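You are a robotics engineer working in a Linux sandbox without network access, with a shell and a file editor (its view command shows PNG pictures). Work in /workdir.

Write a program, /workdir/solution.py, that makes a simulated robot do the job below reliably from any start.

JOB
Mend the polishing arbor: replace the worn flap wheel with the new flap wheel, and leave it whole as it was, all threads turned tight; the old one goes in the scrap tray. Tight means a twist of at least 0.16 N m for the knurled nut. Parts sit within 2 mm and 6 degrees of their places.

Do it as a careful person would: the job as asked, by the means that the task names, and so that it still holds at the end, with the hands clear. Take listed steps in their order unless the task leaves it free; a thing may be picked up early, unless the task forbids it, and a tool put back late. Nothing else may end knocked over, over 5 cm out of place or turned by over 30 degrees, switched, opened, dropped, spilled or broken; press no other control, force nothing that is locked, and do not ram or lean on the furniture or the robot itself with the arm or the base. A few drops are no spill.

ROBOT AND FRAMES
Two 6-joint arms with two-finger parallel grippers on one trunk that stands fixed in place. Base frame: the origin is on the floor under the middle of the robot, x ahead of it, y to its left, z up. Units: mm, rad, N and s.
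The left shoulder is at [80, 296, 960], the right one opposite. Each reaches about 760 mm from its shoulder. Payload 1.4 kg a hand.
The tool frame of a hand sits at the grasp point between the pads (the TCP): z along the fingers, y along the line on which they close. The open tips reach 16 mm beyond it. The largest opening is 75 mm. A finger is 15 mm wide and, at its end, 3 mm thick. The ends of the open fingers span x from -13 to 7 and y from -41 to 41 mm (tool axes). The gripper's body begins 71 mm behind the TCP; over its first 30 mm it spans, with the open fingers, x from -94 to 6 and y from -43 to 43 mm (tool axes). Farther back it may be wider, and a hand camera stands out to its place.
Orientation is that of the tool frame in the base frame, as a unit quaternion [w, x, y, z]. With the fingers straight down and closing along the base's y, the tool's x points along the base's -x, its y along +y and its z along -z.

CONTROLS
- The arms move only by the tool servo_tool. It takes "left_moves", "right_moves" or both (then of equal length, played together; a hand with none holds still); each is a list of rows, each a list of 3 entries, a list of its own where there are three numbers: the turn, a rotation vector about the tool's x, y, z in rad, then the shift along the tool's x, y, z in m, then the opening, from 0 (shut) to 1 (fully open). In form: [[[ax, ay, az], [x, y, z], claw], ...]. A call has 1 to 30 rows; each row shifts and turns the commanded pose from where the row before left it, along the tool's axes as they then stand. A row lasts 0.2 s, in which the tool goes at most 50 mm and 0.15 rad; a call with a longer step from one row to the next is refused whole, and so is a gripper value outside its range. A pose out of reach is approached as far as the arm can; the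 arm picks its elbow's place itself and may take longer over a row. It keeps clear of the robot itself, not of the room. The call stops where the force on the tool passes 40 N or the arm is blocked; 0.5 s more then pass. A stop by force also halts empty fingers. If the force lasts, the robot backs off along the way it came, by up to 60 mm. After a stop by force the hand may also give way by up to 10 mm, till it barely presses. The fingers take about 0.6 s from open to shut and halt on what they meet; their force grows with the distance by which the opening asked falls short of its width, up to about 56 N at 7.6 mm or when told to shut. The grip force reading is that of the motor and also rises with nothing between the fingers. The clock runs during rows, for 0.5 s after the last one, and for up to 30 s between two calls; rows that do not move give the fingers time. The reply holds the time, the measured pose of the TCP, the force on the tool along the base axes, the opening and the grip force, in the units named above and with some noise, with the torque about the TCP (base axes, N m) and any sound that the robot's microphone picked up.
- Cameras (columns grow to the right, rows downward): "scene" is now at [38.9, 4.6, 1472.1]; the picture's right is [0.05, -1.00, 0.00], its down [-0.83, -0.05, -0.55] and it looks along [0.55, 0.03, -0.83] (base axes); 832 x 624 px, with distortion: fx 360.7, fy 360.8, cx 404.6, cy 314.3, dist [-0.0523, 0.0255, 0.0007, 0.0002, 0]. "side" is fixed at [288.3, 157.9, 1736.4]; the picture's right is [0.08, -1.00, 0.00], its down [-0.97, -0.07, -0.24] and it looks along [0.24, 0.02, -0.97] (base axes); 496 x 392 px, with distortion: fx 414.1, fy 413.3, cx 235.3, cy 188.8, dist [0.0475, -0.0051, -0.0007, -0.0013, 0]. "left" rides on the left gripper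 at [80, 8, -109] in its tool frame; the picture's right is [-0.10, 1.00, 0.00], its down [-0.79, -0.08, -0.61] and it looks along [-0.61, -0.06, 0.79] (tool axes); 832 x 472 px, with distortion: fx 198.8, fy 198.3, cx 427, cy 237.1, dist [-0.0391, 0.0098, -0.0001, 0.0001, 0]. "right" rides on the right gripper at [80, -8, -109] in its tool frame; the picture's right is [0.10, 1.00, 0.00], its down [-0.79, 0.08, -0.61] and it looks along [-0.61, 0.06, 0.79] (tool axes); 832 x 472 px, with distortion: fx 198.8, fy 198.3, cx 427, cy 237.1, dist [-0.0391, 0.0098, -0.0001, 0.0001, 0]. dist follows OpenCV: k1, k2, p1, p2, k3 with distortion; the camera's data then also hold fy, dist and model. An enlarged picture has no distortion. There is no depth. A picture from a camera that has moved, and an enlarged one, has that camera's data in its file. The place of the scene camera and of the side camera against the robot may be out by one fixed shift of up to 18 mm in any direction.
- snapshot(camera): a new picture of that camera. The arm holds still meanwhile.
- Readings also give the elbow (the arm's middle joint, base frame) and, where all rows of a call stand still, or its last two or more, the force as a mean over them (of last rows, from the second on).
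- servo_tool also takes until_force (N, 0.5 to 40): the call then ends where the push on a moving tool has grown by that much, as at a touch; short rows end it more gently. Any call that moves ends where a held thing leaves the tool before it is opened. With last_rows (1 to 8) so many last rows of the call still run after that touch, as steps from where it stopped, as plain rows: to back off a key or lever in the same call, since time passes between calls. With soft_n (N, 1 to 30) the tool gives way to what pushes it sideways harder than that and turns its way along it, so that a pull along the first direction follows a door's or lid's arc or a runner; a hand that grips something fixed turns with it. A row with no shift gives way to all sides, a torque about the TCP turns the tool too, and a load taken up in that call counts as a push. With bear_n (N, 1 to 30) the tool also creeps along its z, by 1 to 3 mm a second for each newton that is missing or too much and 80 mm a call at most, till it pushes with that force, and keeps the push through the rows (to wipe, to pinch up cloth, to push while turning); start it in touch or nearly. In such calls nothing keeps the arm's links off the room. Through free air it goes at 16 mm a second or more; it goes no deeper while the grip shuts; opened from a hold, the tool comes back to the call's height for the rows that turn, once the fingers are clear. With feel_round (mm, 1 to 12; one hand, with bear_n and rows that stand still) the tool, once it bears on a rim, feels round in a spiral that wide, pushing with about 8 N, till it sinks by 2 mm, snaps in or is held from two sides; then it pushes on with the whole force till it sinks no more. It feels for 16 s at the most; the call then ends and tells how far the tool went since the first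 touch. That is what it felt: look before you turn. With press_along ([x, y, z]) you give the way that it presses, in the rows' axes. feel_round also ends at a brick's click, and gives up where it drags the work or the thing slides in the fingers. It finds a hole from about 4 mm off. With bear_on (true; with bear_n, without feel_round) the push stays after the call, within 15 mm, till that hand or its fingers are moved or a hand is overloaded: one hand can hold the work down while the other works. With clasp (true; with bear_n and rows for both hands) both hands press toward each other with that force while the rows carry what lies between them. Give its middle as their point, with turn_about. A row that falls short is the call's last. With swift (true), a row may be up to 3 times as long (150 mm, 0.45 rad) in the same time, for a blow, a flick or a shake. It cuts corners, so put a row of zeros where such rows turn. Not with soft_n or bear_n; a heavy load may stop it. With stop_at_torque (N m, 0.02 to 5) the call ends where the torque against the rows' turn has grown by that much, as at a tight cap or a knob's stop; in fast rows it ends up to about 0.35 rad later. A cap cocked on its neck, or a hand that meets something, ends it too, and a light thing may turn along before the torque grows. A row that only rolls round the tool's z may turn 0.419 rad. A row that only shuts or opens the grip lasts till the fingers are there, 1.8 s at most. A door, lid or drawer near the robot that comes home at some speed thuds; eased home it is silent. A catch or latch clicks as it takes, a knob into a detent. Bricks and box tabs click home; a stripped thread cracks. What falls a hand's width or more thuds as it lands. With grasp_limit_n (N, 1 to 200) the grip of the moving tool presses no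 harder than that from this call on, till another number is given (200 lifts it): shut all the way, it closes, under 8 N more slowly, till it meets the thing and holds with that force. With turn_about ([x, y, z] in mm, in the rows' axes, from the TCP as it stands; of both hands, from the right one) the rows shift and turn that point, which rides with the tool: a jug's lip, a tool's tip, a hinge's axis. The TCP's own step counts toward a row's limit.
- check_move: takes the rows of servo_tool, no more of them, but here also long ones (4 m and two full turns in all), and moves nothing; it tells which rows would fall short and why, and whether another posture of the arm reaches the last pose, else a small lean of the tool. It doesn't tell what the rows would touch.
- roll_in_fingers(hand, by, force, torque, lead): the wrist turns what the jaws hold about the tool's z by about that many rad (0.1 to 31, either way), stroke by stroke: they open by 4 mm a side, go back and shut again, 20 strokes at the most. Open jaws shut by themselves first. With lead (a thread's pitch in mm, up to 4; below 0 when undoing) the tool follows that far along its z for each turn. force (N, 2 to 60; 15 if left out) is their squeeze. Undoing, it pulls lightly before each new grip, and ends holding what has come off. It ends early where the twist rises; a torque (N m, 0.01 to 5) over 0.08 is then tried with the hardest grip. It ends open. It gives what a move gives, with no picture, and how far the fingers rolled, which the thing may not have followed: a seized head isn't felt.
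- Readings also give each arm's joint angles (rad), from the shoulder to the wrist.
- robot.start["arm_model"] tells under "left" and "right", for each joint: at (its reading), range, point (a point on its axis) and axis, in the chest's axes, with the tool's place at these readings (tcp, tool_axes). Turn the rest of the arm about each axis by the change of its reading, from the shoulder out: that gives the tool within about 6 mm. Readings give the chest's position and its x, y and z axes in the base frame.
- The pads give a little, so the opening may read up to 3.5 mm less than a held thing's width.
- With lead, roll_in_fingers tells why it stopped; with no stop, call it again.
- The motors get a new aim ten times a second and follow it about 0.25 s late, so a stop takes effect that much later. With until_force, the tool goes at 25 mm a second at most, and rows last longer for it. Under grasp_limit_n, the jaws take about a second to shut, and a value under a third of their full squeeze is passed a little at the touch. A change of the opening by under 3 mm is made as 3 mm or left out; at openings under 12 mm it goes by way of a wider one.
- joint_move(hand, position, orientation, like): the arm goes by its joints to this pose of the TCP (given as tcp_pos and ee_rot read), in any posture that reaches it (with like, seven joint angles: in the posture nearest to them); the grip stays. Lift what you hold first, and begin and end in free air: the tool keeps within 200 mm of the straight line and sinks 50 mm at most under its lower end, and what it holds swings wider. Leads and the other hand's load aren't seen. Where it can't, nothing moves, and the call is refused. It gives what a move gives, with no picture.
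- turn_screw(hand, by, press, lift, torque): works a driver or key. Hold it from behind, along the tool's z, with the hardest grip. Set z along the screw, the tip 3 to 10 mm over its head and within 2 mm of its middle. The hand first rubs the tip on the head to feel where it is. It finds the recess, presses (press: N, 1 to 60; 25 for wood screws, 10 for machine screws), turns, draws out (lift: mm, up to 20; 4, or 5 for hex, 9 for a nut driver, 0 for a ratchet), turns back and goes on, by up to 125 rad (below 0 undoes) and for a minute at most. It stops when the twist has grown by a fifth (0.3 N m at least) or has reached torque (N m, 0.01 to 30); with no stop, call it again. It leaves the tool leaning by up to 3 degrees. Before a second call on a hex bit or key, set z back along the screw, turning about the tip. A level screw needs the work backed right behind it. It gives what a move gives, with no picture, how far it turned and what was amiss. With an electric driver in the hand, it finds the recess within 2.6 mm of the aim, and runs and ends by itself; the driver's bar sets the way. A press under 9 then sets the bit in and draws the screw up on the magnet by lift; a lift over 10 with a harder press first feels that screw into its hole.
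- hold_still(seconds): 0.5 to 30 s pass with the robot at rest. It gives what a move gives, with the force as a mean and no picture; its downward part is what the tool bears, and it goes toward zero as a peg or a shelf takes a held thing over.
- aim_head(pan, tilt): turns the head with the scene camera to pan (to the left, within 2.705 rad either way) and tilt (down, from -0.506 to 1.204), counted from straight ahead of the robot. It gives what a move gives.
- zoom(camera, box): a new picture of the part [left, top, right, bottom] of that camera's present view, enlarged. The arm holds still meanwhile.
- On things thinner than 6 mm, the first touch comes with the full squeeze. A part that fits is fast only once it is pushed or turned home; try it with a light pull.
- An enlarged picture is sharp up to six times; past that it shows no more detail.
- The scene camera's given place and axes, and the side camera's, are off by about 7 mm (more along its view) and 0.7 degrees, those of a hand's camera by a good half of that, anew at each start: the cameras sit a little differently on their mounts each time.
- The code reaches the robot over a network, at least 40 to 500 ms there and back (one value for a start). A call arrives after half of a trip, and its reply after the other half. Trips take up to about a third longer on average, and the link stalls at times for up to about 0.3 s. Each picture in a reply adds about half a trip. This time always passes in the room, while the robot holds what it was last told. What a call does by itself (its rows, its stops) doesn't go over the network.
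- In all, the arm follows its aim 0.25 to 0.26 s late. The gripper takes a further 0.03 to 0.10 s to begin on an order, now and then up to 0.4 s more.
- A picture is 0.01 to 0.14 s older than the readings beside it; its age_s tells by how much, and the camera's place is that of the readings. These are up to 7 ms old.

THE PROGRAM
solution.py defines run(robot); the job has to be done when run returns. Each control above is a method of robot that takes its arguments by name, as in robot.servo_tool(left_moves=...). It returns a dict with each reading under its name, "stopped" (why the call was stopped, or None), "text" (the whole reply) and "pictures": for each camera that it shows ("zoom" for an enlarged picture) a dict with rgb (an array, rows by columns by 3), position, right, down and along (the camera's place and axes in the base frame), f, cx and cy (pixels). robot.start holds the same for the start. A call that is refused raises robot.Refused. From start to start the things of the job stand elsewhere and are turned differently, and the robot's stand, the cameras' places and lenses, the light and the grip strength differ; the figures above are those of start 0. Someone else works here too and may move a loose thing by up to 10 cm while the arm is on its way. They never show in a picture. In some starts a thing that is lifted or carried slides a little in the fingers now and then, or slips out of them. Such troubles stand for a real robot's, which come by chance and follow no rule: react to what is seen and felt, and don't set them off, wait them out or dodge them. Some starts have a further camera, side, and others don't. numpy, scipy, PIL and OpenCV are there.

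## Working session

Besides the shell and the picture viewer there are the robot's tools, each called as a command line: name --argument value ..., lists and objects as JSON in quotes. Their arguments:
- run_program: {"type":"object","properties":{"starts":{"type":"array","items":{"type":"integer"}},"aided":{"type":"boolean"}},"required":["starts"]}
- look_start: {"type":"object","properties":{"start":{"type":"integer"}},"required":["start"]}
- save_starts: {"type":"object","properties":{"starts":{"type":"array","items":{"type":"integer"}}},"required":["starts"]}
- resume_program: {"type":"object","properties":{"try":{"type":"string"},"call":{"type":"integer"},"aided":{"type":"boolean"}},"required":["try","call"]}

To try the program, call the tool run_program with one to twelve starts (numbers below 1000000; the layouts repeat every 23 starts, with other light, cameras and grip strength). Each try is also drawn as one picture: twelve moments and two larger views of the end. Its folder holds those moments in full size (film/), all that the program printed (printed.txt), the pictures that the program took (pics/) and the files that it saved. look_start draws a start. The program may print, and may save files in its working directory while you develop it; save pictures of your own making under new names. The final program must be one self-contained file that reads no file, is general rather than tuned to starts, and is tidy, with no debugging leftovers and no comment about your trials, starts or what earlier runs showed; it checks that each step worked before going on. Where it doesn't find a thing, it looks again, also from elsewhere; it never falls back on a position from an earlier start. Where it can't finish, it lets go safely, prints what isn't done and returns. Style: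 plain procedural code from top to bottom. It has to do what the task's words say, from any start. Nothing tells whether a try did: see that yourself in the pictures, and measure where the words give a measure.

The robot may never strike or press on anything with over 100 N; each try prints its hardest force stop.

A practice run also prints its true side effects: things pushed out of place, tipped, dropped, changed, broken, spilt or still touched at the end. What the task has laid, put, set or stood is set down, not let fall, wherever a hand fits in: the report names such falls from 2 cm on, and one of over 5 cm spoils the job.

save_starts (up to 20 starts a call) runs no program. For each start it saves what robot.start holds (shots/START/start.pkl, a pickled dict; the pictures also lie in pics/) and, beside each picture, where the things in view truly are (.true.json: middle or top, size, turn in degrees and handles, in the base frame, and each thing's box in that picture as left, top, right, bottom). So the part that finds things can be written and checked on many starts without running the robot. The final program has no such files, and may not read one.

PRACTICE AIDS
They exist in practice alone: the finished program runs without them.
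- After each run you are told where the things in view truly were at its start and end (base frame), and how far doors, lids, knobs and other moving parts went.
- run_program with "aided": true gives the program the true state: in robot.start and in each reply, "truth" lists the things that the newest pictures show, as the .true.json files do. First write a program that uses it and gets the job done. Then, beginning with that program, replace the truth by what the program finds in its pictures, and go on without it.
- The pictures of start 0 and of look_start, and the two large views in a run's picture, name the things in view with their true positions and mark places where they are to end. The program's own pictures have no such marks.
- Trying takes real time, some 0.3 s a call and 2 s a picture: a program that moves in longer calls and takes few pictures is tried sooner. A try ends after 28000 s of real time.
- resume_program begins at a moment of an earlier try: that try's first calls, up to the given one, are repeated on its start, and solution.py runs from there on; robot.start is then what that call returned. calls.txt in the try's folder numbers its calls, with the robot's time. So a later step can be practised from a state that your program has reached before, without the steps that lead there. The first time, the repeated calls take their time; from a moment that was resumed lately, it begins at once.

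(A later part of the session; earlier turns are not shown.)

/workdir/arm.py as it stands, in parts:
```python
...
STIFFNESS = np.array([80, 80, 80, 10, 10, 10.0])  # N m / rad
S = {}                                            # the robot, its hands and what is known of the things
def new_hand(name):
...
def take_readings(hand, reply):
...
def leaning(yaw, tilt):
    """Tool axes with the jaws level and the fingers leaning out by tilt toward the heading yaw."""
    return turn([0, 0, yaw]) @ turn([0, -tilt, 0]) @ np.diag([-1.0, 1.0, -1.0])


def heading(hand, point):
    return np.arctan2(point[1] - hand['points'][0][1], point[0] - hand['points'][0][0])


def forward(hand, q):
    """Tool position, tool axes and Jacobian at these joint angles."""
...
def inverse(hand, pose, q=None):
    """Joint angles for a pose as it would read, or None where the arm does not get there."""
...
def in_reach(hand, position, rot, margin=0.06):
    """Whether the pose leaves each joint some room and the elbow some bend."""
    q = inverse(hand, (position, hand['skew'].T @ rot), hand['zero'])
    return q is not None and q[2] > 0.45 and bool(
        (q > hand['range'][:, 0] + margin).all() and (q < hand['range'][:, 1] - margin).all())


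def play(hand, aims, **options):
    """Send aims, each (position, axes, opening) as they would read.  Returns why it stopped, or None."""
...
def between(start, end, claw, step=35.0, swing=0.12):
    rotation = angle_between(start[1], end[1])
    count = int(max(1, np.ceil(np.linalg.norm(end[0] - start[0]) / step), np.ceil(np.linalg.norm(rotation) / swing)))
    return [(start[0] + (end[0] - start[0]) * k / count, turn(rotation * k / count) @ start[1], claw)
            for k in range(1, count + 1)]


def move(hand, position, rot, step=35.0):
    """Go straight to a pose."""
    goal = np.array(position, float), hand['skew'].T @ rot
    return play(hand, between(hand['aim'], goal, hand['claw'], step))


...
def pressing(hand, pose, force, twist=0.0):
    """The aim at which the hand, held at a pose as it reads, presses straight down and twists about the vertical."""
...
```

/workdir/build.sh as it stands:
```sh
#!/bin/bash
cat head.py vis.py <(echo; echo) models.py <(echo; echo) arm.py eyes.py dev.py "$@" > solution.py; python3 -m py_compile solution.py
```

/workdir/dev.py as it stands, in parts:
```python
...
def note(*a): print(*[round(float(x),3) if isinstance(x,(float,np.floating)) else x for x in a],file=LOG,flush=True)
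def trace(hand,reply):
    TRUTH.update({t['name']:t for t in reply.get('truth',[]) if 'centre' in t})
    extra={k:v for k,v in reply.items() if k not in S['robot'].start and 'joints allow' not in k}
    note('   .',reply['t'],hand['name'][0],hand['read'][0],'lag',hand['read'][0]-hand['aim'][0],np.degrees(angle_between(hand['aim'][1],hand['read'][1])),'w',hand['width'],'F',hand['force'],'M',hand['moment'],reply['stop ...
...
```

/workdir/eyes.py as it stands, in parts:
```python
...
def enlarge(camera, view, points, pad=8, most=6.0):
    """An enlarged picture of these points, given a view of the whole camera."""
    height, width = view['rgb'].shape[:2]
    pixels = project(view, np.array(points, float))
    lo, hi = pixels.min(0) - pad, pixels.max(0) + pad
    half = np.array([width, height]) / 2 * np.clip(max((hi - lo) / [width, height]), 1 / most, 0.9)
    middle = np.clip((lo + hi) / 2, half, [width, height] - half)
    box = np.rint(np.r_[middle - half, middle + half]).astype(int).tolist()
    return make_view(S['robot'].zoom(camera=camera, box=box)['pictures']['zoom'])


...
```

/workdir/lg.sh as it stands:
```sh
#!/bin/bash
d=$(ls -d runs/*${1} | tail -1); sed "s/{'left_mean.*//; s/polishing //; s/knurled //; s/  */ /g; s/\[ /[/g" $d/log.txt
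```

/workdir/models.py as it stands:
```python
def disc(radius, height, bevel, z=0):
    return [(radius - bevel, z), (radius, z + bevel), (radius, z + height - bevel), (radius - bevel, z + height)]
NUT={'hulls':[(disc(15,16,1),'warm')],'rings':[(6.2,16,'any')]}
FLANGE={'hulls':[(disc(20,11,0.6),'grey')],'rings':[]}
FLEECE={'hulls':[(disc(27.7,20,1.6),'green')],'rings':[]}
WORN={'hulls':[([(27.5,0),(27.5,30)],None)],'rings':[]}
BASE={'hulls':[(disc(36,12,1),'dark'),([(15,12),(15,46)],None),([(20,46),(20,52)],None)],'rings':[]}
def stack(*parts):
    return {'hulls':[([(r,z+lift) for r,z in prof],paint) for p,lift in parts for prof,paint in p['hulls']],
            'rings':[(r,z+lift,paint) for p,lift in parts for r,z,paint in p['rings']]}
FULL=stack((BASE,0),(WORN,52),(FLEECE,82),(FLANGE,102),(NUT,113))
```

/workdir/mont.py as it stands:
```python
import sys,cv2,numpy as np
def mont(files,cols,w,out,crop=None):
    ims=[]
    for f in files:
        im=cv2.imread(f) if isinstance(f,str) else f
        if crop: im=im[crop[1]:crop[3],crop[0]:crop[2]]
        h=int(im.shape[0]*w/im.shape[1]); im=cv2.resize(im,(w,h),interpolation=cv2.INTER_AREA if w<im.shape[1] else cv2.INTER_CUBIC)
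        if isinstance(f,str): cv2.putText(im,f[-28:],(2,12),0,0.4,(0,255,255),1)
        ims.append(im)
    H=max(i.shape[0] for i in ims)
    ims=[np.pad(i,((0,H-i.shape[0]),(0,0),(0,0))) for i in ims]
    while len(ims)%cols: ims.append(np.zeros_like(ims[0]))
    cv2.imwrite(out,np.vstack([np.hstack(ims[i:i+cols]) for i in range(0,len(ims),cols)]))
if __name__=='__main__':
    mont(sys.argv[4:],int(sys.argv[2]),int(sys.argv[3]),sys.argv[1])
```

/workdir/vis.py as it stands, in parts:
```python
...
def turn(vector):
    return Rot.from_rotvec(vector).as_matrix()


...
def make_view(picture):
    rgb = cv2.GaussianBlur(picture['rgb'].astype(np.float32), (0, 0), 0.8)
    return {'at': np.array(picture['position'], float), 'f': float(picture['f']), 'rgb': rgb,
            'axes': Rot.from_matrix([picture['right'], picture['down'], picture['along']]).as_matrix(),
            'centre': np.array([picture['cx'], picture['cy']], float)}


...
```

```bash
cd /workdir && cat > exp3.py <<'EOF'
import time
def play2(hand,aims,digits):
    rows=[]
    for position,rot,claw in aims:
        before,facing=hand['aim']
        a=np.round(Rot.from_matrix(facing.T@rot).as_rotvec(),digits); b=np.round(facing.T@(position-before)/1000,digits)
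        rows.append([a.tolist(),b.tolist(),float(claw)])
        hand['aim']=(before+facing@b*1000,facing@turn(a))
    reply=S['robot'].servo_tool(**{hand['name']+'_moves':rows}); take_readings(hand,reply); trace(hand,reply)
def est(L,tag):
    play(L,[(*L['aim'],L['claw'])]*3)
    q=inverse(L,L['read']); J=forward(L,q)[2]
    tau=-J.T@np.r_[L['force']/1000,L['moment']]
    note(tag,'lead',(inverse(L,L['aim'])-q)*1000,'byforce',tau/STIFFNESS*1000,time.time()-S['t0'])
def run(robot):
    S['robot']=robot; S['t0']=time.time(); note(time.ctime())
    L,R=new_hand('left'),new_hand('right')
    c=np.array([450,200,950.]); y0=heading(L,c); tilt=np.radians(20)
    def at(a):
        r=leaning(y0+a,tilt); return c-r@[0,0,10],r
    move(R,[250,-400,1000],leaning(0,0))
    move(L,*at(-.75)); est(L,'start')
    for k in range(10): play(L,[(*L['aim'],1)])
    est(L,'zero')
    for digits in (9,4):
      for k in range(4):
        aims=between(L['aim'],pressing(L,at(-.75),7),1,30)+[(*pressing(L,at(a),7),1) for a in np.linspace(-.75,.75,12)[1:]]
        play2(L,aims,digits)
        aims=between(L['aim'],at(.75),1,30)+[(*at(a),1) for a in np.linspace(.75,-.75,12)[1:]]
        play2(L,aims,digits)
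      est(L,'digits%d'%digits)
    x,y,z,w=Rot.from_matrix(at(0)[1]).as_quat()
    r=robot.joint_move(hand='left',position=at(0)[0].tolist(),orientation=[w,x,y,z])
    L['aim']=at(0); take_readings(L,r); trace(L,r); note(r['text'][:600]); est(L,'joint')
    note(time.ctime())
EOF
./build.sh exp3.py
```

```text
(no output)
```

run_program --starts '[0,2]' --aided true

```text
start 0: the program ran to its end; ended at 78 s after 34 calls; force stops 0; side effects: none; picture: runs/011_start0/film.png
truly, at the start (base frame, mm): polishing arbor middle [451.0, 165.0, 804.0], turned -92.0 degrees; new flap wheel middle [591.0, 58.0, 755.0], turned 146.0 degrees; fleece wheel middle [451.0, 165.0, 832.0], turned -92.0 degrees; arbor flange middle [451.0, 165.0, 847.0], turned -92.0 degrees; knurled nut middle [451.0, 165.0, 861.0], turned -92.0 degrees; worn flap wheel middle [451.0, 165.0, 807.0], turned -92.0 degrees; scrap tray top [535.0, -110.0, 744.0], turned -90.0 degrees; scrap tray middle [535.0, -110.0, 757.0], turned -90.0 degrees; small flap wheel middle [555.0, -260.0, 750.0], turned -103.0 degrees
truly, at the end (base frame, mm): polishing arbor middle [451.0, 165.0, 804.0], turned -92.0 degrees; new flap wheel middle [591.0, 58.0, 755.0], turned 146.0 degrees; fleece wheel middle [451.0, 165.0, 832.0], turned -92.0 degrees; arbor flange middle [451.0, 165.0, 847.0], turned -92.0 degrees; knurled nut middle [451.0, 165.0, 861.0], turned -92.0 degrees; worn flap wheel middle [451.0, 165.0, 807.0], turned -92.0 degrees; scrap tray top [535.0, -110.0, 744.0], turned -90.0 degrees; scrap tray middle [535.0, -110.0, 757.0], turned -90.0 degrees; leaflet middle [825.0, 158.0, 873.0], turned -91.0 degrees; small flap wheel middle [555.0, -260.0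, 750.0], turned -103.0 degrees; polishing compound bar middle [475.0, 580.0, 750.0], turned -79.0 degrees

start 2: the program ran to its end; ended at 70 s after 34 calls; force stops 0; side effects: none; picture: runs/011_start2/film.png
truly, at the start (base frame, mm): polishing arbor middle [527.0, 174.0, 804.0], turned -69.0 degrees; new flap wheel middle [409.0, 75.0, 755.0], turned 91.0 degrees; fleece wheel middle [527.0, 174.0, 832.0], turned -69.0 degrees; arbor flange middle [527.0, 174.0, 847.0], turned -69.0 degrees; knurled nut middle [527.0, 174.0, 861.0], turned -69.0 degrees; worn flap wheel middle [527.0, 174.0, 807.0], turned -69.0 degrees; scrap tray top [435.0, -210.0, 744.0], turned -90.0 degrees; scrap tray middle [435.0, -210.0, 757.0], turned -90.0 degrees; polishing compound bar middle [375.0, 480.0, 750.0], turned -79.0 degrees; small flap wheel middle [455.0, -360.0, 750.0], turned -103.0 degrees; leaflet middle [728.0, 163.0, 873.0], turned -92.0 degrees
truly, at the end (base frame, mm): polishing arbor middle [527.0, 174.0, 804.0], turned -69.0 degrees; new flap wheel middle [409.0, 75.0, 755.0], turned 91.0 degrees; fleece wheel middle [527.0, 174.0, 832.0], turned -69.0 degrees; arbor flange middle [527.0, 174.0, 847.0], turned -69.0 degrees; knurled nut middle [527.0, 174.0, 861.0], turned -69.0 degrees; worn flap wheel middle [527.0, 174.0, 807.0], turned -69.0 degrees; scrap tray top [435.0, -210.0, 744.0], turned -90.0 degrees; leaflet middle [728.0, 163.0, 873.0], turned -92.0 degrees; small flap wheel middle [455.0, -360.0, 750.0], turned -103.0 degrees; polishing compound bar middle [375.0, 480.0, 750.0], turned -79.0 degrees; scrap tray middle [435.0, -210.0, 757.0], turned -90.0 degrees
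```

```bash
cd /workdir; ./lg.sh start0; ./lg.sh start2 | grep -v '^ \. '
```

```text
Fri Dec 25 11:00:23 2026
 . 3.0 r [245.4 -397.6 999.3] lag [-4.6 2.4 -0.7] [-0.57 0.46 0.11] w 75.0 F [-2.7 1.9 -2.7] M [-0.06 0. -0.06] 
 . 5.7 l [445.9 204.5 959.5] lag [-2.26 1.62 0.1 ] [0.14 0.55 0.47] w 75.0 F [-7. 0.7 -2.2] M [0.08 0.01 0.04] 
 . 7.2 l [445.9 204.3 959.6] lag [-2.26 1.42 0.2 ] [0.24 0.47 0.33] w 75.0 F [-4.1 1.1 -1. ] M [0.02 0.02 0.05] 
start lead [1.15 1.88 -0.81 -9.06 -3.4 -4.02] byforce [1.03 -5.04 -16.82 -108.28 -5.87 -17.44] 5.704
 . 8.2 l [446. 204.3 959.7] lag [-2.16 1.42 0.3 ] [0.24 0.47 0.33] w 75.0 F [-5.2 0.3 -1. ] M [0.06 0.03 0.05] 
 . 9.3 l [446.1 204.3 959.7] lag [-2.06 1.42 0.3 ] [0.24 0.47 0.33] w 75.0 F [-3.5 0.8 -1.8] M [0.03 0.02 0.03] 
 . 10.3 l [446.2 204.3 959.7] lag [-1.96 1.42 0.3 ] [0.19 0.37 0.34] w 75.0 F [-3.1 1.2 -2.3] M [0.08 0.04 0.05] 
 . 11.4 l [446.2 204.3 959.8] lag [-1.96 1.42 0.4 ] [0.19 0.37 0.34] w 75.0 F [-4.3 0.4 -2. ] M [0.03 0.06 0.05] 
 . 12.5 l [446.3 204.2 959.8] lag [-1.86 1.32 0.4 ] [0.19 0.37 0.34] w 75.0 F [-3.9 1.2 -1.4] M [0.06 0.04 0. ] 
 . 13.6 l [446.4 204.2 959.8] lag [-1.76 1.32 0.4 ] [0.19 0.37 0.34] w 75.0 F [-3.3 0.7 -1.8] M [0.03 0.03 0.04] 
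 . 14.7 l [446.4 204.2 959.9] lag [-1.76 1.32 0.5 ] [0.19 0.37 0.34] w 75.0 F [-3.9 0.7 -1.8] M [0.02 0.05 0.05] 
 . 15.8 l [446.4 204.3 960.1] lag [-1.76 1.42 0.7 ] [0.19 0.37 0.34] w 75.0 F [-4.6 1.1 -0.8] M [0.02 0.01 0.04] 
 . 16.9 l [446.5 204.3 960.1] lag [-1.66 1.42 0.7 ] [0.19 0.37 0.34] w 75.0 F [-3. 0.3 -1.1] M [0.05 0.07 0.04] 
 . 17.9 l [446.5 204.2 960.2] lag [-1.66 1.32 0.8 ] [0.19 0.37 0.34] w 75.0 F [-2.9 1.7 -0.8] M [0.02 0.03 0.05] 
 . 19.4 l [446.6 204.2 960.2] lag [-1.56 1.32 0.8 ] [0.19 0.37 0.34] w 75.0 F [-4.4 0. -1.3] M [0.04 0.01 -0.02] 
zero lead [1.52 0.9 2.73 -9.74 -2.82 -3.95] byforce [-5.52 -6.37 -17.95 -109.97 12.62 -13.93] 14.939
 . 22.6 l [435.6 199.9 941.2] lag [0.11 -0.52 1.42] [-0.42 -0.19 -0.35] w 75.0 F [-1.7 -0.1 -0.7] M [-0.01 -0.01 -0.05] 
 . 25.9 l [446.4 202.1 960.2] lag [-1.76 -0.78 0.8 ] [0.37 -0.24 0.45] w 75.0 F [-8. 1.2 -3.5] M [0.03 -0.03 0.05] 
 . 29.2 l [434.7 200.8 941. ] lag [-0.79 0.38 1.22] [-0.51 -0.35 -0.24] w 75.0 F [-6.1 3.1 -2.3] M [-0.04 -0.02 -0.05] 
 . 32.5 l [446.7 204. 961.2] lag [-1.46 1.12 1.8 ] [0.37 -0.52 0.33] w 75.0 F [-0.8 0.1 -0.6] M [0.03 -0.05 0.05] 
 . 35.8 l [432.8 201.3 940.9] lag [-2.69 0.88 1.12] [-0.65 -0.25 -0.27] w 75.0 F [-4.9 2.2 -1.6] M [-0.04 -0.03 -0.05] 
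 . 39.0 l [446.6 203. 960.3] lag [-1.56 0.12 0.9 ] [0.39 -0.56 0.08] w 75.0 F [-1.7 -0.1 -0.5] M [0.04 -0.05 0.05] 
 . 42.3 l [433.9 201. 940.5] lag [-1.59 0.58 0.72] [-0.54 -0.24 -0.23] w 75.0 F [-1.5 1.3 -0.8] M [-0.02 0. -0.06] 
 . 45.8 l [445.5 204. 961. ] lag [-2.66 1.12 1.6 ] [0.33 -0.39 0.15] w 75.0 F [-2.4 0.2 -1.4] M [-0.04 -0.02 0.04] 
 . 47.2 l [445.8 204.4 961. ] lag [-2.36 1.52 1.6 ] [0.33 -0.39 0.15] w 75.0 F [-3.5 0. -2.4] M [0.01 -0.05 0.04] 
digits9 lead [-0.7 16.28 -16.52 6.04 -7.7 -1.48] byforce [-3.68 -10.7 -18.41 -85.74 8.39 -15.23] 31.454
 . 50.5 l [433.8 203.6 941.5] lag [-1.73 3.21 1.71] [-0.37 -0.43 -0.23] w 75.0 F [-4.7 2.4 -1.9] M [-0.02 -0.08 -0.04] 
 . 53.8 l [446.6 203.6 960.8] lag [-1.56 0.69 1.42] [0.4 -0.64 0.51] w 75.0 F [-2.4 0.1 -0.8] M [0.04 -0.02 0.05] 
 . 57.2 l [434.1 202. 939.7] lag [-1.37 1.6 -0.07] [-0.18 -0.26 -0.19] w 75.0 F [-4.7 2.7 -1.7] M [-0.11 -0.04 -0.03] 
 . 60.4 l [445.2 203.1 959.9] lag [-2.94 0.25 0.52] [0.4 -0.38 0.57] w 75.0 F [-6.3 0.6 -3. ] M [0.04 -0.06 0.07] 
 . 63.7 l [433. 202.8 941.2] lag [-2.5 2.34 1.43] [-0.24 -0.51 -0.22] w 75.0 F [-6.1 3.5 -2.4] M [-0.08 -0.04 -0.03] 
 . 67.0 l [446.4 204. 960.3] lag [-1.74 1.1 0.94] [0.31 -0.62 0.34] w 75.0 F [-1. -0.9 0.3] M [-0.01 -0.02 0.05] 
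 . 70.3 l [434.9 202.6 941.2] lag [-0.58 2.14 1.45] [-0.67 -0.62 -0.28] w 75.0 F [-2.2 1.8 -1. ] M [-0.01 -0.01 -0.04] 
 . 73.6 l [445.5 203.7 960.3] lag [-2.7 0.85 0.93] [0.47 -0.32 0.31] w 75.0 F [-5.9 0.9 -2.2] M [0.02 -0.07 0.07] 
 . 75.0 l [446.5 203.5 960.4] lag [-1.7 0.65 1.03] [0.32 -0.37 0.3 ] w 75.0 F [-4.4 -0.4 -1.5] M [0.05 -0.04 0.06] 
digits4 lead [-2.51 12.86 -14.1 7.63 -8.6 -5.92] byforce [-6.49 -6.72 -17.89 -103.98 15.35 -20.84] 46.845
 . 76.4 l [446.6 202.4 954.4] lag [-0.09 1.55 -5. ] [0.25 1.04 -0.19] w 75.0 F [2.4 -0.7 0.2] M [-0.01 0. -0.04] 
t: 76.4
left_tcp_pos: [446.6, 202.4, 954.4]
left_ee_rot: [0.163, 0.125, 0.978, -0.021]
left_ft_force: [2.4, -0.7, 0.2]
left_moment: [-0.01, 0.0, -0.04]
left_width: 75.0
left_gripper_force: 0.0
left_joint angles: [0.246, 0.351, 0.0, 1.508, 0.953, 1.567, -0.007]
left_elbow: [167.1, 273.3, 1208.0]
right_tcp_pos: [247.3, -399.1, 1000.1]
right_ee_rot: [-0.002, 0.001, 1.0, -0.004]
right_ft_force: [-1.1, 0.8, -0.5]
right_moment: [-0.04, 0.05, 0.01]
right_width: 75.0
right_gripper_force: 0.1
right_joint angles: [-0.4, -0.077, 0.0, 1.819, 1.398, 1.581, -0.398]
right_elbow: [60.1, -299.9, 1223.2]
chest 
 . 77.9 l [446.5 201.9 954.5] lag [-0.19 1.05 -4.9 ] [0.12 1.08 -0.08] w 75.0 F [4.3 -0.8 1.2] M [-0.01 0.05 0. ] 
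joint lead [3.73 -16.89 6.25 -8.14 4.16 3.95] byforce [1.41 5.41 17.59 105.2 -2.55 0.61] 49.1
Fri Dec 25 11:01:12 2026
Fri Dec 25 11:00:23 2026
start lead [-4.68 15.97 -19.06 3.83 -7.68 -14.54] byforce [-2.88 -3.81 -14.59 -100.27 7.1 -24.19] 5.334
zero lead [-2.98 14.97 -15.92 3.26 -6.77 -13.15] byforce [-0.72 -6.74 -13.29 -72.71 -7.42 -11.33] 13.477
digits9 lead [-3.13 14.13 -12.46 5.86 -11.15 -10.59] byforce [-1.78 -8.49 -21.91 -128.71 2.22 -18.97] 31.008
digits4 lead [-1.2 17.71 -16.52 8.74 -8.53 -0.24] byforce [-3.54 -8.12 -18.71 -103.26 8.51 -21.68] 45.208
t: 68.5
left_tcp_pos: [446.9, 202.0, 956.1]
left_ee_rot: [0.167, 0.125, 0.978, -0.023]
left_ft_force: [6.8, -1.0, 2.0]
left_moment: [-0.03, 0.08, -0.02]
left_width: 75.0
left_gripper_force: 0.0
left_joint angles: [0.246, 0.344, 0.0, 1.511, 0.949, 1.564, -0.009]
left_elbow: [165.9, 272.9, 1208.9]
right_tcp_pos: [248.1, -400.4, 1000.6]
right_ee_rot: [-0.002, 0.0, 1.0, -0.002]
right_ft_force: [-0.4, 0.2, -0.3]
right_moment: [-0.05, 0.04, -0.04]
right_width: 75.0
right_gripper_force: 0.0
right_joint angles: [-0.403, -0.07, 0.0, 1.812, 1.401, 1.576, -0.405]
right_elbow: [61.9, -301.2, 1222.9]
chest
joint lead [3.78 -10.11 1.39 -1.72 5.63 6.38] byforce [3.65 -3. 4.67 49.89 -9.25 8.38] 46.889
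Fri Dec 25 11:01:09 2026
```

```bash
cd /workdir
cat > exp4.py <<'EOF'
import json
def run(robot):
    S['robot']=robot
    L,R=new_hand('left'),new_hand('right')
    for h,s in ((R,-1),(L,1)):
        p=np.array([230,s*470,1040.]); rot=leaning(heading(h,p),0.3)
        note(in_reach(h,p,rot))
        move(h,[*h['read'][0][:2],max(h['read'][0][2],1020)],leaning(0,0.2))
        move(h,p,rot)
    r=robot.snapshot(camera='scene'); whole=make_view(r['pictures']['scene'])
    T=r.get('truth')
    pts=[[x,y,740] for x in (250,760) for y in (-480,600)]
    v=enlarge('scene',whole,pts,0)
    json.dump(T,open('truth.json','w'))
    for t in T:
        if t['name'] in('polishing arbor','new flap wheel'):
            c=np.array(t['centre']); enlarge('scene',whole,[c+[x,y,z] for x in(-50,50) for y in (-50,50) for z in (-70,70)])
EOF
sed -i 's|1 / most, 0.9)|1 / most, 1.0)|' eyes.py; ./build.sh exp4.py
```

```text
(no output)
```

run_program --starts '[92,93,94,95,96,97,98,99,100,101,102,103]' --aided true

```text
start 92: the program ran to its end; ended at 12 s after 8 calls; force stops 0; side effects: none; picture: runs/012_start92/film.png
truly, at the start (base frame, mm): polishing arbor middle [451.0, 165.0, 804.0], turned -92.0 degrees; new flap wheel middle [591.0, 58.0, 755.0], turned 146.0 degrees; fleece wheel middle [451.0, 165.0, 832.0], turned -92.0 degrees; arbor flange middle [451.0, 165.0, 847.0], turned -92.0 degrees; knurled nut middle [451.0, 165.0, 861.0], turned -92.0 degrees; worn flap wheel middle [451.0, 165.0, 807.0], turned -92.0 degrees; scrap tray top [535.0, -110.0, 744.0], turned -90.0 degrees; scrap tray middle [535.0, -110.0, 757.0], turned -90.0 degrees
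truly, at the end (base frame, mm): polishing arbor middle [451.0, 165.0, 804.0], turned -92.0 degrees; new flap wheel middle [591.0, 58.0, 755.0], turned 146.0 degrees; fleece wheel middle [451.0, 165.0, 832.0], turned -92.0 degrees; arbor flange middle [451.0, 165.0, 847.0], turned -92.0 degrees; knurled nut middle [451.0, 165.0, 861.0], turned -92.0 degrees; worn flap wheel middle [451.0, 165.0, 807.0], turned -92.0 degrees; scrap tray top [535.0, -110.0, 744.0], turned -90.0 degrees; polishing compound bar middle [475.0, 580.0, 750.0], turned -79.0 degrees

start 93: the program ran to its end; ended at 9 s after 8 calls; force stops 0; side effects: none; picture: runs/012_start93/film.png
truly, at the start (base frame, mm): polishing arbor middle [423.0, 26.0, 804.0], turned -60.0 degrees; new flap wheel middle [448.0, 157.0, 755.0], turned -41.0 degrees; fleece wheel middle [423.0, 26.0, 832.0], turned -60.0 degrees; arbor flange middle [423.0, 26.0, 847.0], turned -60.0 degrees; knurled nut middle [423.0, 26.0, 861.0], turned -60.0 degrees; worn flap wheel middle [423.0, 26.0, 807.0], turned -60.0 degrees; scrap tray top [598.0, -124.0, 744.0], turned -45.0 degrees; leaflet middle [575.0, 290.0, 873.0], turned -41.0 degrees; scrap tray middle [598.0, -124.0, 757.0], turned -45.0 degrees
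truly, at the end (base frame, mm): polishing arbor middle [423.0, 26.0, 804.0], turned -60.0 degrees; new flap wheel middle [448.0, 157.0, 755.0], turned -41.0 degrees; fleece wheel middle [423.0, 26.0, 832.0], turned -60.0 degrees; arbor flange middle [423.0, 26.0, 847.0], turned -60.0 degrees; knurled nut middle [423.0, 26.0, 861.0], turned -60.0 degrees; worn flap wheel middle [423.0, 26.0, 807.0], turned -60.0 degrees; scrap tray top [598.0, -124.0, 744.0], turned -45.0 degrees; dust mask middle [315.0, 682.0, 772.0], turned -25.0 degrees; leaflet middle [575.0, 290.0, 873.0], turned -41.0 degrees

start 94: the program ran to its end; ended at 8 s after 8 calls; force stops 0; side effects: none; picture: runs/012_start94/film.png
truly, at the start (base frame, mm): polishing arbor middle [527.0, 174.0, 804.0], turned -69.0 degrees; new flap wheel middle [409.0, 75.0, 755.0], turned 91.0 degrees; fleece wheel middle [527.0, 174.0, 832.0], turned -69.0 degrees; arbor flange middle [527.0, 174.0, 847.0], turned -69.0 degrees; knurled nut middle [527.0, 174.0, 861.0], turned -69.0 degrees; worn flap wheel middle [527.0, 174.0, 807.0], turned -69.0 degrees; scrap tray top [435.0, -210.0, 744.0], turned -90.0 degrees; polishing compound bar middle [375.0, 480.0, 750.0], turned -79.0 degrees; scrap tray middle [435.0, -210.0, 757.0], turned -90.0 degrees; small flap wheel middle [455.0, -360.0, 750.0], turned -103.0 degrees
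truly, at the end (base frame, mm): polishing arbor middle [527.0, 174.0, 804.0], turned -69.0 degrees; new flap wheel middle [409.0, 75.0, 755.0], turned 91.0 degrees; fleece wheel middle [527.0, 174.0, 832.0], turned -69.0 degrees; arbor flange middle [527.0, 174.0, 847.0], turned -69.0 degrees; knurled nut middle [527.0, 174.0, 861.0], turned -69.0 degrees; worn flap wheel middle [527.0, 174.0, 807.0], turned -69.0 degrees; scrap tray top [435.0, -210.0, 744.0], turned -90.0 degrees; polishing compound bar middle [375.0, 480.0, 750.0], turned -79.0 degrees; small flap wheel middle [455.0, -360.0, 750.0], turned -103.0 degrees; scrap tray middle [435.0, -210.0, 757.0], turned -90.0 degrees

start 95: the program ran to its end; ended at 9 s after 8 calls; force stops 0; side effects: none; picture: runs/012_start95/film.png
truly, at the start (base frame, mm): polishing arbor middle [411.0, 62.0, 804.0], turned -125.0 degrees; new flap wheel middle [550.0, 21.0, 755.0], turned -49.0 degrees; fleece wheel middle [411.0, 62.0, 832.0], turned -125.0 degrees; arbor flange middle [411.0, 62.0, 847.0], turned -125.0 degrees; knurled nut middle [411.0, 62.0, 861.0], turned -125.0 degrees; worn flap wheel middle [411.0, 62.0, 807.0], turned -125.0 degrees; scrap tray top [476.0, -125.0, 744.0], turned -46.0 degrees; scrap tray middle [476.0, -125.0, 757.0], turned -46.0 degrees; small flap wheel middle [138.0, -364.0, 750.0], turned -148.0 degrees
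truly, at the end (base frame, mm): polishing arbor middle [411.0, 62.0, 804.0], turned -125.0 degrees; new flap wheel middle [550.0, 21.0, 755.0], turned -49.0 degrees; fleece wheel middle [411.0, 62.0, 832.0], turned -125.0 degrees; arbor flange middle [411.0, 62.0, 847.0], turned -125.0 degrees; knurled nut middle [411.0, 62.0, 861.0], turned -125.0 degrees; worn flap wheel middle [411.0, 62.0, 807.0], turned -125.0 degrees; scrap tray top [476.0, -125.0, 744.0], turned -46.0 degrees; small flap wheel middle [138.0, -364.0, 750.0], turned -148.0 degrees

start 96: the program ran to its end; ended at 8 s after 8 calls; force stops 0; side effects: none; picture: runs/012_start96/film.png
truly, at the start (base frame, mm): polishing arbor middle [482.0, 94.0, 804.0], turned -124.0 degrees; new flap wheel middle [358.0, 45.0, 755.0], turned -12.0 degrees; fleece wheel middle [482.0, 94.0, 832.0], turned -124.0 degrees; arbor flange middle [482.0, 94.0, 847.0], turned -124.0 degrees; knurled nut middle [482.0, 94.0, 861.0], turned -124.0 degrees; worn flap wheel middle [482.0, 94.0, 807.0], turned -124.0 degrees; scrap tray top [435.0, -310.0, 744.0], turned -90.0 degrees; polishing compound bar middle [375.0, 380.0, 750.0], turned -79.0 degrees; scrap tray middle [435.0, -310.0, 757.0], turned -90.0 degrees; leaflet middle [663.0, 68.0, 873.0], turned -94.0 degrees
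truly, at the end (base frame, mm): polishing arbor middle [482.0, 94.0, 804.0], turned -124.0 degrees; new flap wheel middle [358.0, 45.0, 755.0], turned -12.0 degrees; fleece wheel middle [482.0, 94.0, 832.0], turned -124.0 degrees; arbor flange middle [482.0, 94.0, 847.0], turned -124.0 degrees; knurled nut middle [482.0, 94.0, 861.0], turned -124.0 degrees; worn flap wheel middle [482.0, 94.0, 807.0], turned -124.0 degrees; scrap tray top [435.0, -310.0, 744.0], turned -90.0 degrees; polishing compound bar middle [375.0, 380.0, 750.0], turned -79.0 degrees; small flap wheel middle [455.0, -460.0, 750.0], turned -103.0 degrees; scrap tray middle [435.0, -310.0, 757.0], turned -90.0 degrees

start 97: the program ran to its end; ended at 9 s after 8 calls; force stops 0; side effects: none; picture: runs/012_start97/film.png
truly, at the start (base frame, mm): polishing arbor middle [366.0, 136.0, 804.0], turned -34.0 degrees; new flap wheel middle [470.0, -4.0, 755.0], turned -124.0 degrees; fleece wheel middle [366.0, 136.0, 832.0], turned -34.0 degrees; arbor flange middle [366.0, 136.0, 847.0], turned -34.0 degrees; knurled nut middle [366.0, 136.0, 861.0], turned -34.0 degrees; worn flap wheel middle [366.0, 136.0, 807.0], turned -34.0 degrees; scrap tray top [385.0, -260.0, 744.0], turned -90.0 degrees; scrap tray middle [385.0, -260.0, 757.0], turned -90.0 degrees; polishing compound bar middle [325.0, 430.0, 750.0], turned -79.0 degrees; small flap wheel middle [405.0, -410.0, 750.0], turned -103.0 degrees
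truly, at the end (base frame, mm): polishing arbor middle [366.0, 136.0, 804.0], turned -34.0 degrees; new flap wheel middle [470.0, -4.0, 755.0], turned -124.0 degrees; fleece wheel middle [366.0, 136.0, 832.0], turned -34.0 degrees; arbor flange middle [366.0, 136.0, 847.0], turned -34.0 degrees; knurled nut middle [366.0, 136.0, 861.0], turned -34.0 degrees; worn flap wheel middle [366.0, 136.0, 807.0], turned -34.0 degrees; scrap tray top [385.0, -260.0, 744.0], turned -90.0 degrees; polishing compound bar middle [325.0, 430.0, 750.0], turned -79.0 degrees; small flap wheel middle [405.0, -410.0, 750.0], turned -103.0 degrees; scrap tray middle [385.0, -260.0, 757.0], turned -90.0 degrees

start 98: the program ran to its end; ended at 8 s after 8 calls; force stops 0; side effects: none; picture: runs/012_start98/film.png
truly, at the start (base frame, mm): polishing arbor middle [516.0, 34.0, 804.0], turned -77.0 degrees; new flap wheel middle [471.0, 253.0, 755.0], turned 8.0 degrees; fleece wheel middle [516.0, 34.0, 832.0], turned -77.0 degrees; arbor flange middle [516.0, 34.0, 847.0], turned -77.0 degrees; knurled nut middle [516.0, 34.0, 861.0], turned -77.0 degrees; worn flap wheel middle [516.0, 34.0, 807.0], turned -77.0 degrees; scrap tray top [485.0, -310.0, 744.0], turned -90.0 degrees; polishing compound bar middle [425.0, 380.0, 750.0], turned -79.0 degrees; scrap tray middle [485.0, -310.0, 757.0], turned -90.0 degrees
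truly, at the end (base frame, mm): polishing arbor middle [516.0, 34.0, 804.0], turned -77.0 degrees; new flap wheel middle [471.0, 253.0, 755.0], turned 8.0 degrees; fleece wheel middle [516.0, 34.0, 832.0], turned -77.0 degrees; arbor flange middle [516.0, 34.0, 847.0], turned -77.0 degrees; knurled nut middle [516.0, 34.0, 861.0], turned -77.0 degrees; worn flap wheel middle [516.0, 34.0, 807.0], turned -77.0 degrees; scrap tray top [485.0, -310.0, 744.0], turned -90.0 degrees; polishing compound bar middle [425.0, 380.0, 750.0], turned -79.0 degrees; small flap wheel middle [505.0, -460.0, 750.0], turned -103.0 degrees; scrap tray middle [485.0, -310.0, 757.0], turned -90.0 degrees

start 99: the program ran to its end; ended at 8 s after 8 calls; force stops 0; side effects: none; picture: runs/012_start99/film.png
truly, at the start (base frame, mm): polishing arbor middle [482.0, 87.0, 804.0], turned -116.0 degrees; new flap wheel middle [555.0, 340.0, 755.0], turned -3.0 degrees; fleece wheel middle [482.0, 87.0, 832.0], turned -116.0 degrees; arbor flange middle [482.0, 87.0, 847.0], turned -116.0 degrees; knurled nut middle [482.0, 87.0, 861.0], turned -116.0 degrees; worn flap wheel middle [482.0, 87.0, 807.0], turned -116.0 degrees; scrap tray top [485.0, -160.0, 744.0], turned -90.0 degrees; scrap tray middle [485.0, -160.0, 757.0], turned -90.0 degrees; polishing compound bar middle [425.0, 530.0, 750.0], turned -79.0 degrees; small flap wheel middle [505.0, -310.0, 750.0], turned -103.0 degrees
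truly, at the end (base frame, mm): polishing arbor middle [482.0, 87.0, 804.0], turned -116.0 degrees; new flap wheel middle [555.0, 340.0, 755.0], turned -3.0 degrees; fleece wheel middle [482.0, 87.0, 832.0], turned -116.0 degrees; arbor flange middle [482.0, 87.0, 847.0], turned -116.0 degrees; knurled nut middle [482.0, 87.0, 861.0], turned -116.0 degrees; worn flap wheel middle [482.0, 87.0, 807.0], turned -116.0 degrees; scrap tray top [485.0, -160.0, 744.0], turned -90.0 degrees; polishing compound bar middle [425.0, 530.0, 750.0], turned -79.0 degrees; small flap wheel middle [505.0, -310.0, 750.0], turned -103.0 degrees

start 100: the program ran to its end; ended at 12 s after 8 calls; force stops 0; side effects: none; picture: runs/012_start100/film.png
truly, at the start (base frame, mm): polishing arbor middle [502.0, 41.0, 804.0], turned -125.0 degrees; new flap wheel middle [524.0, 261.0, 755.0], turned -166.0 degrees; fleece wheel middle [502.0, 41.0, 832.0], turned -125.0 degrees; arbor flange middle [502.0, 41.0, 847.0], turned -125.0 degrees; knurled nut middle [502.0, 41.0, 861.0], turned -125.0 degrees; worn flap wheel middle [502.0, 41.0, 807.0], turned -125.0 degrees; scrap tray top [535.0, -210.0, 744.0], turned -90.0 degrees; scrap tray middle [535.0, -210.0, 757.0], turned -90.0 degrees
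truly, at the end (base frame, mm): polishing arbor middle [502.0, 41.0, 804.0], turned -125.0 degrees; new flap wheel middle [524.0, 261.0, 755.0], turned -166.0 degrees; fleece wheel middle [502.0, 41.0, 832.0], turned -125.0 degrees; arbor flange middle [502.0, 41.0, 847.0], turned -125.0 degrees; knurled nut middle [502.0, 41.0, 861.0], turned -125.0 degrees; worn flap wheel middle [502.0, 41.0, 807.0], turned -125.0 degrees; scrap tray top [535.0, -210.0, 744.0], turned -90.0 degrees; polishing compound bar middle [475.0, 480.0, 750.0], turned -79.0 degrees

start 101: the program ran to its end; ended at 8 s after 8 calls; force stops 0; side effects: none; picture: runs/012_start101/film.png
truly, at the start (base frame, mm): polishing arbor middle [524.0, 196.0, 804.0], turned -78.0 degrees; new flap wheel middle [663.0, 216.0, 755.0], turned -91.0 degrees; fleece wheel middle [524.0, 196.0, 832.0], turned -78.0 degrees; arbor flange middle [524.0, 196.0, 847.0], turned -78.0 degrees; knurled nut middle [524.0, 196.0, 861.0], turned -78.0 degrees; worn flap wheel middle [524.0, 196.0, 807.0], turned -78.0 degrees; scrap tray top [585.0, -160.0, 744.0], turned -90.0 degrees; scrap tray middle [585.0, -160.0, 757.0], turned -90.0 degrees; polishing compound bar middle [525.0, 530.0, 750.0], turned -79.0 degrees
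truly, at the end (base frame, mm): polishing arbor middle [524.0, 196.0, 804.0], turned -78.0 degrees; new flap wheel middle [663.0, 216.0, 755.0], turned -91.0 degrees; fleece wheel middle [524.0, 196.0, 832.0], turned -78.0 degrees; arbor flange middle [524.0, 196.0, 847.0], turned -78.0 degrees; knurled nut middle [524.0, 196.0, 861.0], turned -78.0 degrees; worn flap wheel middle [524.0, 196.0, 807.0], turned -78.0 degrees; scrap tray top [585.0, -160.0, 744.0], turned -90.0 degrees; polishing compound bar middle [525.0, 530.0, 750.0], turned -79.0 degrees

start 102: the program ran to its end; ended at 7 s after 8 calls; force stops 0; side effects: none; picture: runs/012_start102/film.png
truly, at the start (base frame, mm): polishing arbor middle [462.0, 48.0, 804.0], turned 172.0 degrees; new flap wheel middle [598.0, 79.0, 755.0], turned 179.0 degrees; fleece wheel middle [462.0, 48.0, 832.0], turned 172.0 degrees; arbor flange middle [462.0, 48.0, 847.0], turned 172.0 degrees; knurled nut middle [462.0, 48.0, 861.0], turned 172.0 degrees; worn flap wheel middle [462.0, 48.0, 807.0], turned 172.0 degrees; scrap tray top [300.0, -244.0, 744.0], turned -135.0 degrees; scrap tray middle [300.0, -244.0, 757.0], turned -135.0 degrees; small flap wheel middle [209.0, -364.0, 750.0], turned -148.0 degrees; leaflet middle [685.0, -178.0, 873.0], turned -131.0 degrees
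truly, at the end (base frame, mm): polishing arbor middle [462.0, 48.0, 804.0], turned 172.0 degrees; new flap wheel middle [598.0, 79.0, 755.0], turned 179.0 degrees; fleece wheel middle [462.0, 48.0, 832.0], turned 172.0 degrees; arbor flange middle [462.0, 48.0, 847.0], turned 172.0 degrees; knurled nut middle [462.0, 48.0, 861.0], turned 172.0 degrees; worn flap wheel middle [462.0, 48.0, 807.0], turned 172.0 degrees; scrap tray top [300.0, -244.0, 744.0], turned -135.0 degrees; small flap wheel middle [209.0, -364.0, 750.0], turned -148.0 degrees; scrap tray middle [300.0, -244.0, 757.0], turned -135.0 degrees

start 103: the program ran to its end; ended at 9 s after 8 calls; force stops 0; side effects: none; picture: runs/012_start103/film.png
truly, at the start (base frame, mm): polishing arbor middle [392.0, 124.0, 804.0], turned -127.0 degrees; new flap wheel middle [429.0, 236.0, 755.0], turned 165.0 degrees; fleece wheel middle [392.0, 124.0, 832.0], turned -127.0 degrees; arbor flange middle [392.0, 124.0, 847.0], turned -127.0 degrees; knurled nut middle [392.0, 124.0, 861.0], turned -127.0 degrees; worn flap wheel middle [392.0, 124.0, 807.0], turned -127.0 degrees; scrap tray top [435.0, -260.0, 744.0], turned -90.0 degrees; scrap tray middle [435.0, -260.0, 757.0], turned -90.0 degrees; polishing compound bar middle [375.0, 430.0, 750.0], turned -79.0 degrees
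truly, at the end (base frame, mm): polishing arbor middle [392.0, 124.0, 804.0], turned -127.0 degrees; new flap wheel middle [429.0, 236.0, 755.0], turned 165.0 degrees; fleece wheel middle [392.0, 124.0, 832.0], turned -127.0 degrees; arbor flange middle [392.0, 124.0, 847.0], turned -127.0 degrees; knurled nut middle [392.0, 124.0, 861.0], turned -127.0 degrees; worn flap wheel middle [392.0, 124.0, 807.0], turned -127.0 degrees; scrap tray top [435.0, -260.0, 744.0], turned -90.0 degrees; polishing compound bar middle [375.0, 430.0, 750.0], turned -79.0 degrees; small flap wheel middle [455.0, -410.0, 750.0], turned -103.0 degrees; scrap tray middle [435.0, -260.0, 757.0], turned -90.0 degrees
```

```bash
cd /workdir; ls runs | tail -13; ls runs/012_start92 runs/012_start92/pics
```

```text
011_start2
012_start100
012_start101
012_start102
012_start103
012_start92
012_start93
012_start94
012_start95
012_start96
012_start97
012_start98
012_start99
runs/012_start92:
calls.txt
film
film.png
log.txt
pics
printed.txt
solution.py
truth.json

runs/012_start92/pics:
000_left.json
000_left.png
000_right.json
000_right.png
000_scene.json
000_scene.png
000_side.json
000_side.png
006_scene.json
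006_scene.png
007_zoom.json
007_zoom.png
008_zoom.json
008_zoom.png
009_zoom.json
009_zoom.png
```

```bash
cd /workdir && python3 mont.py v/a.png 3 640 runs/012_start{92,93,94,95,96,97,98,99,100,101,102,103}/pics/006_scene.png
```

```text
(no output)
```

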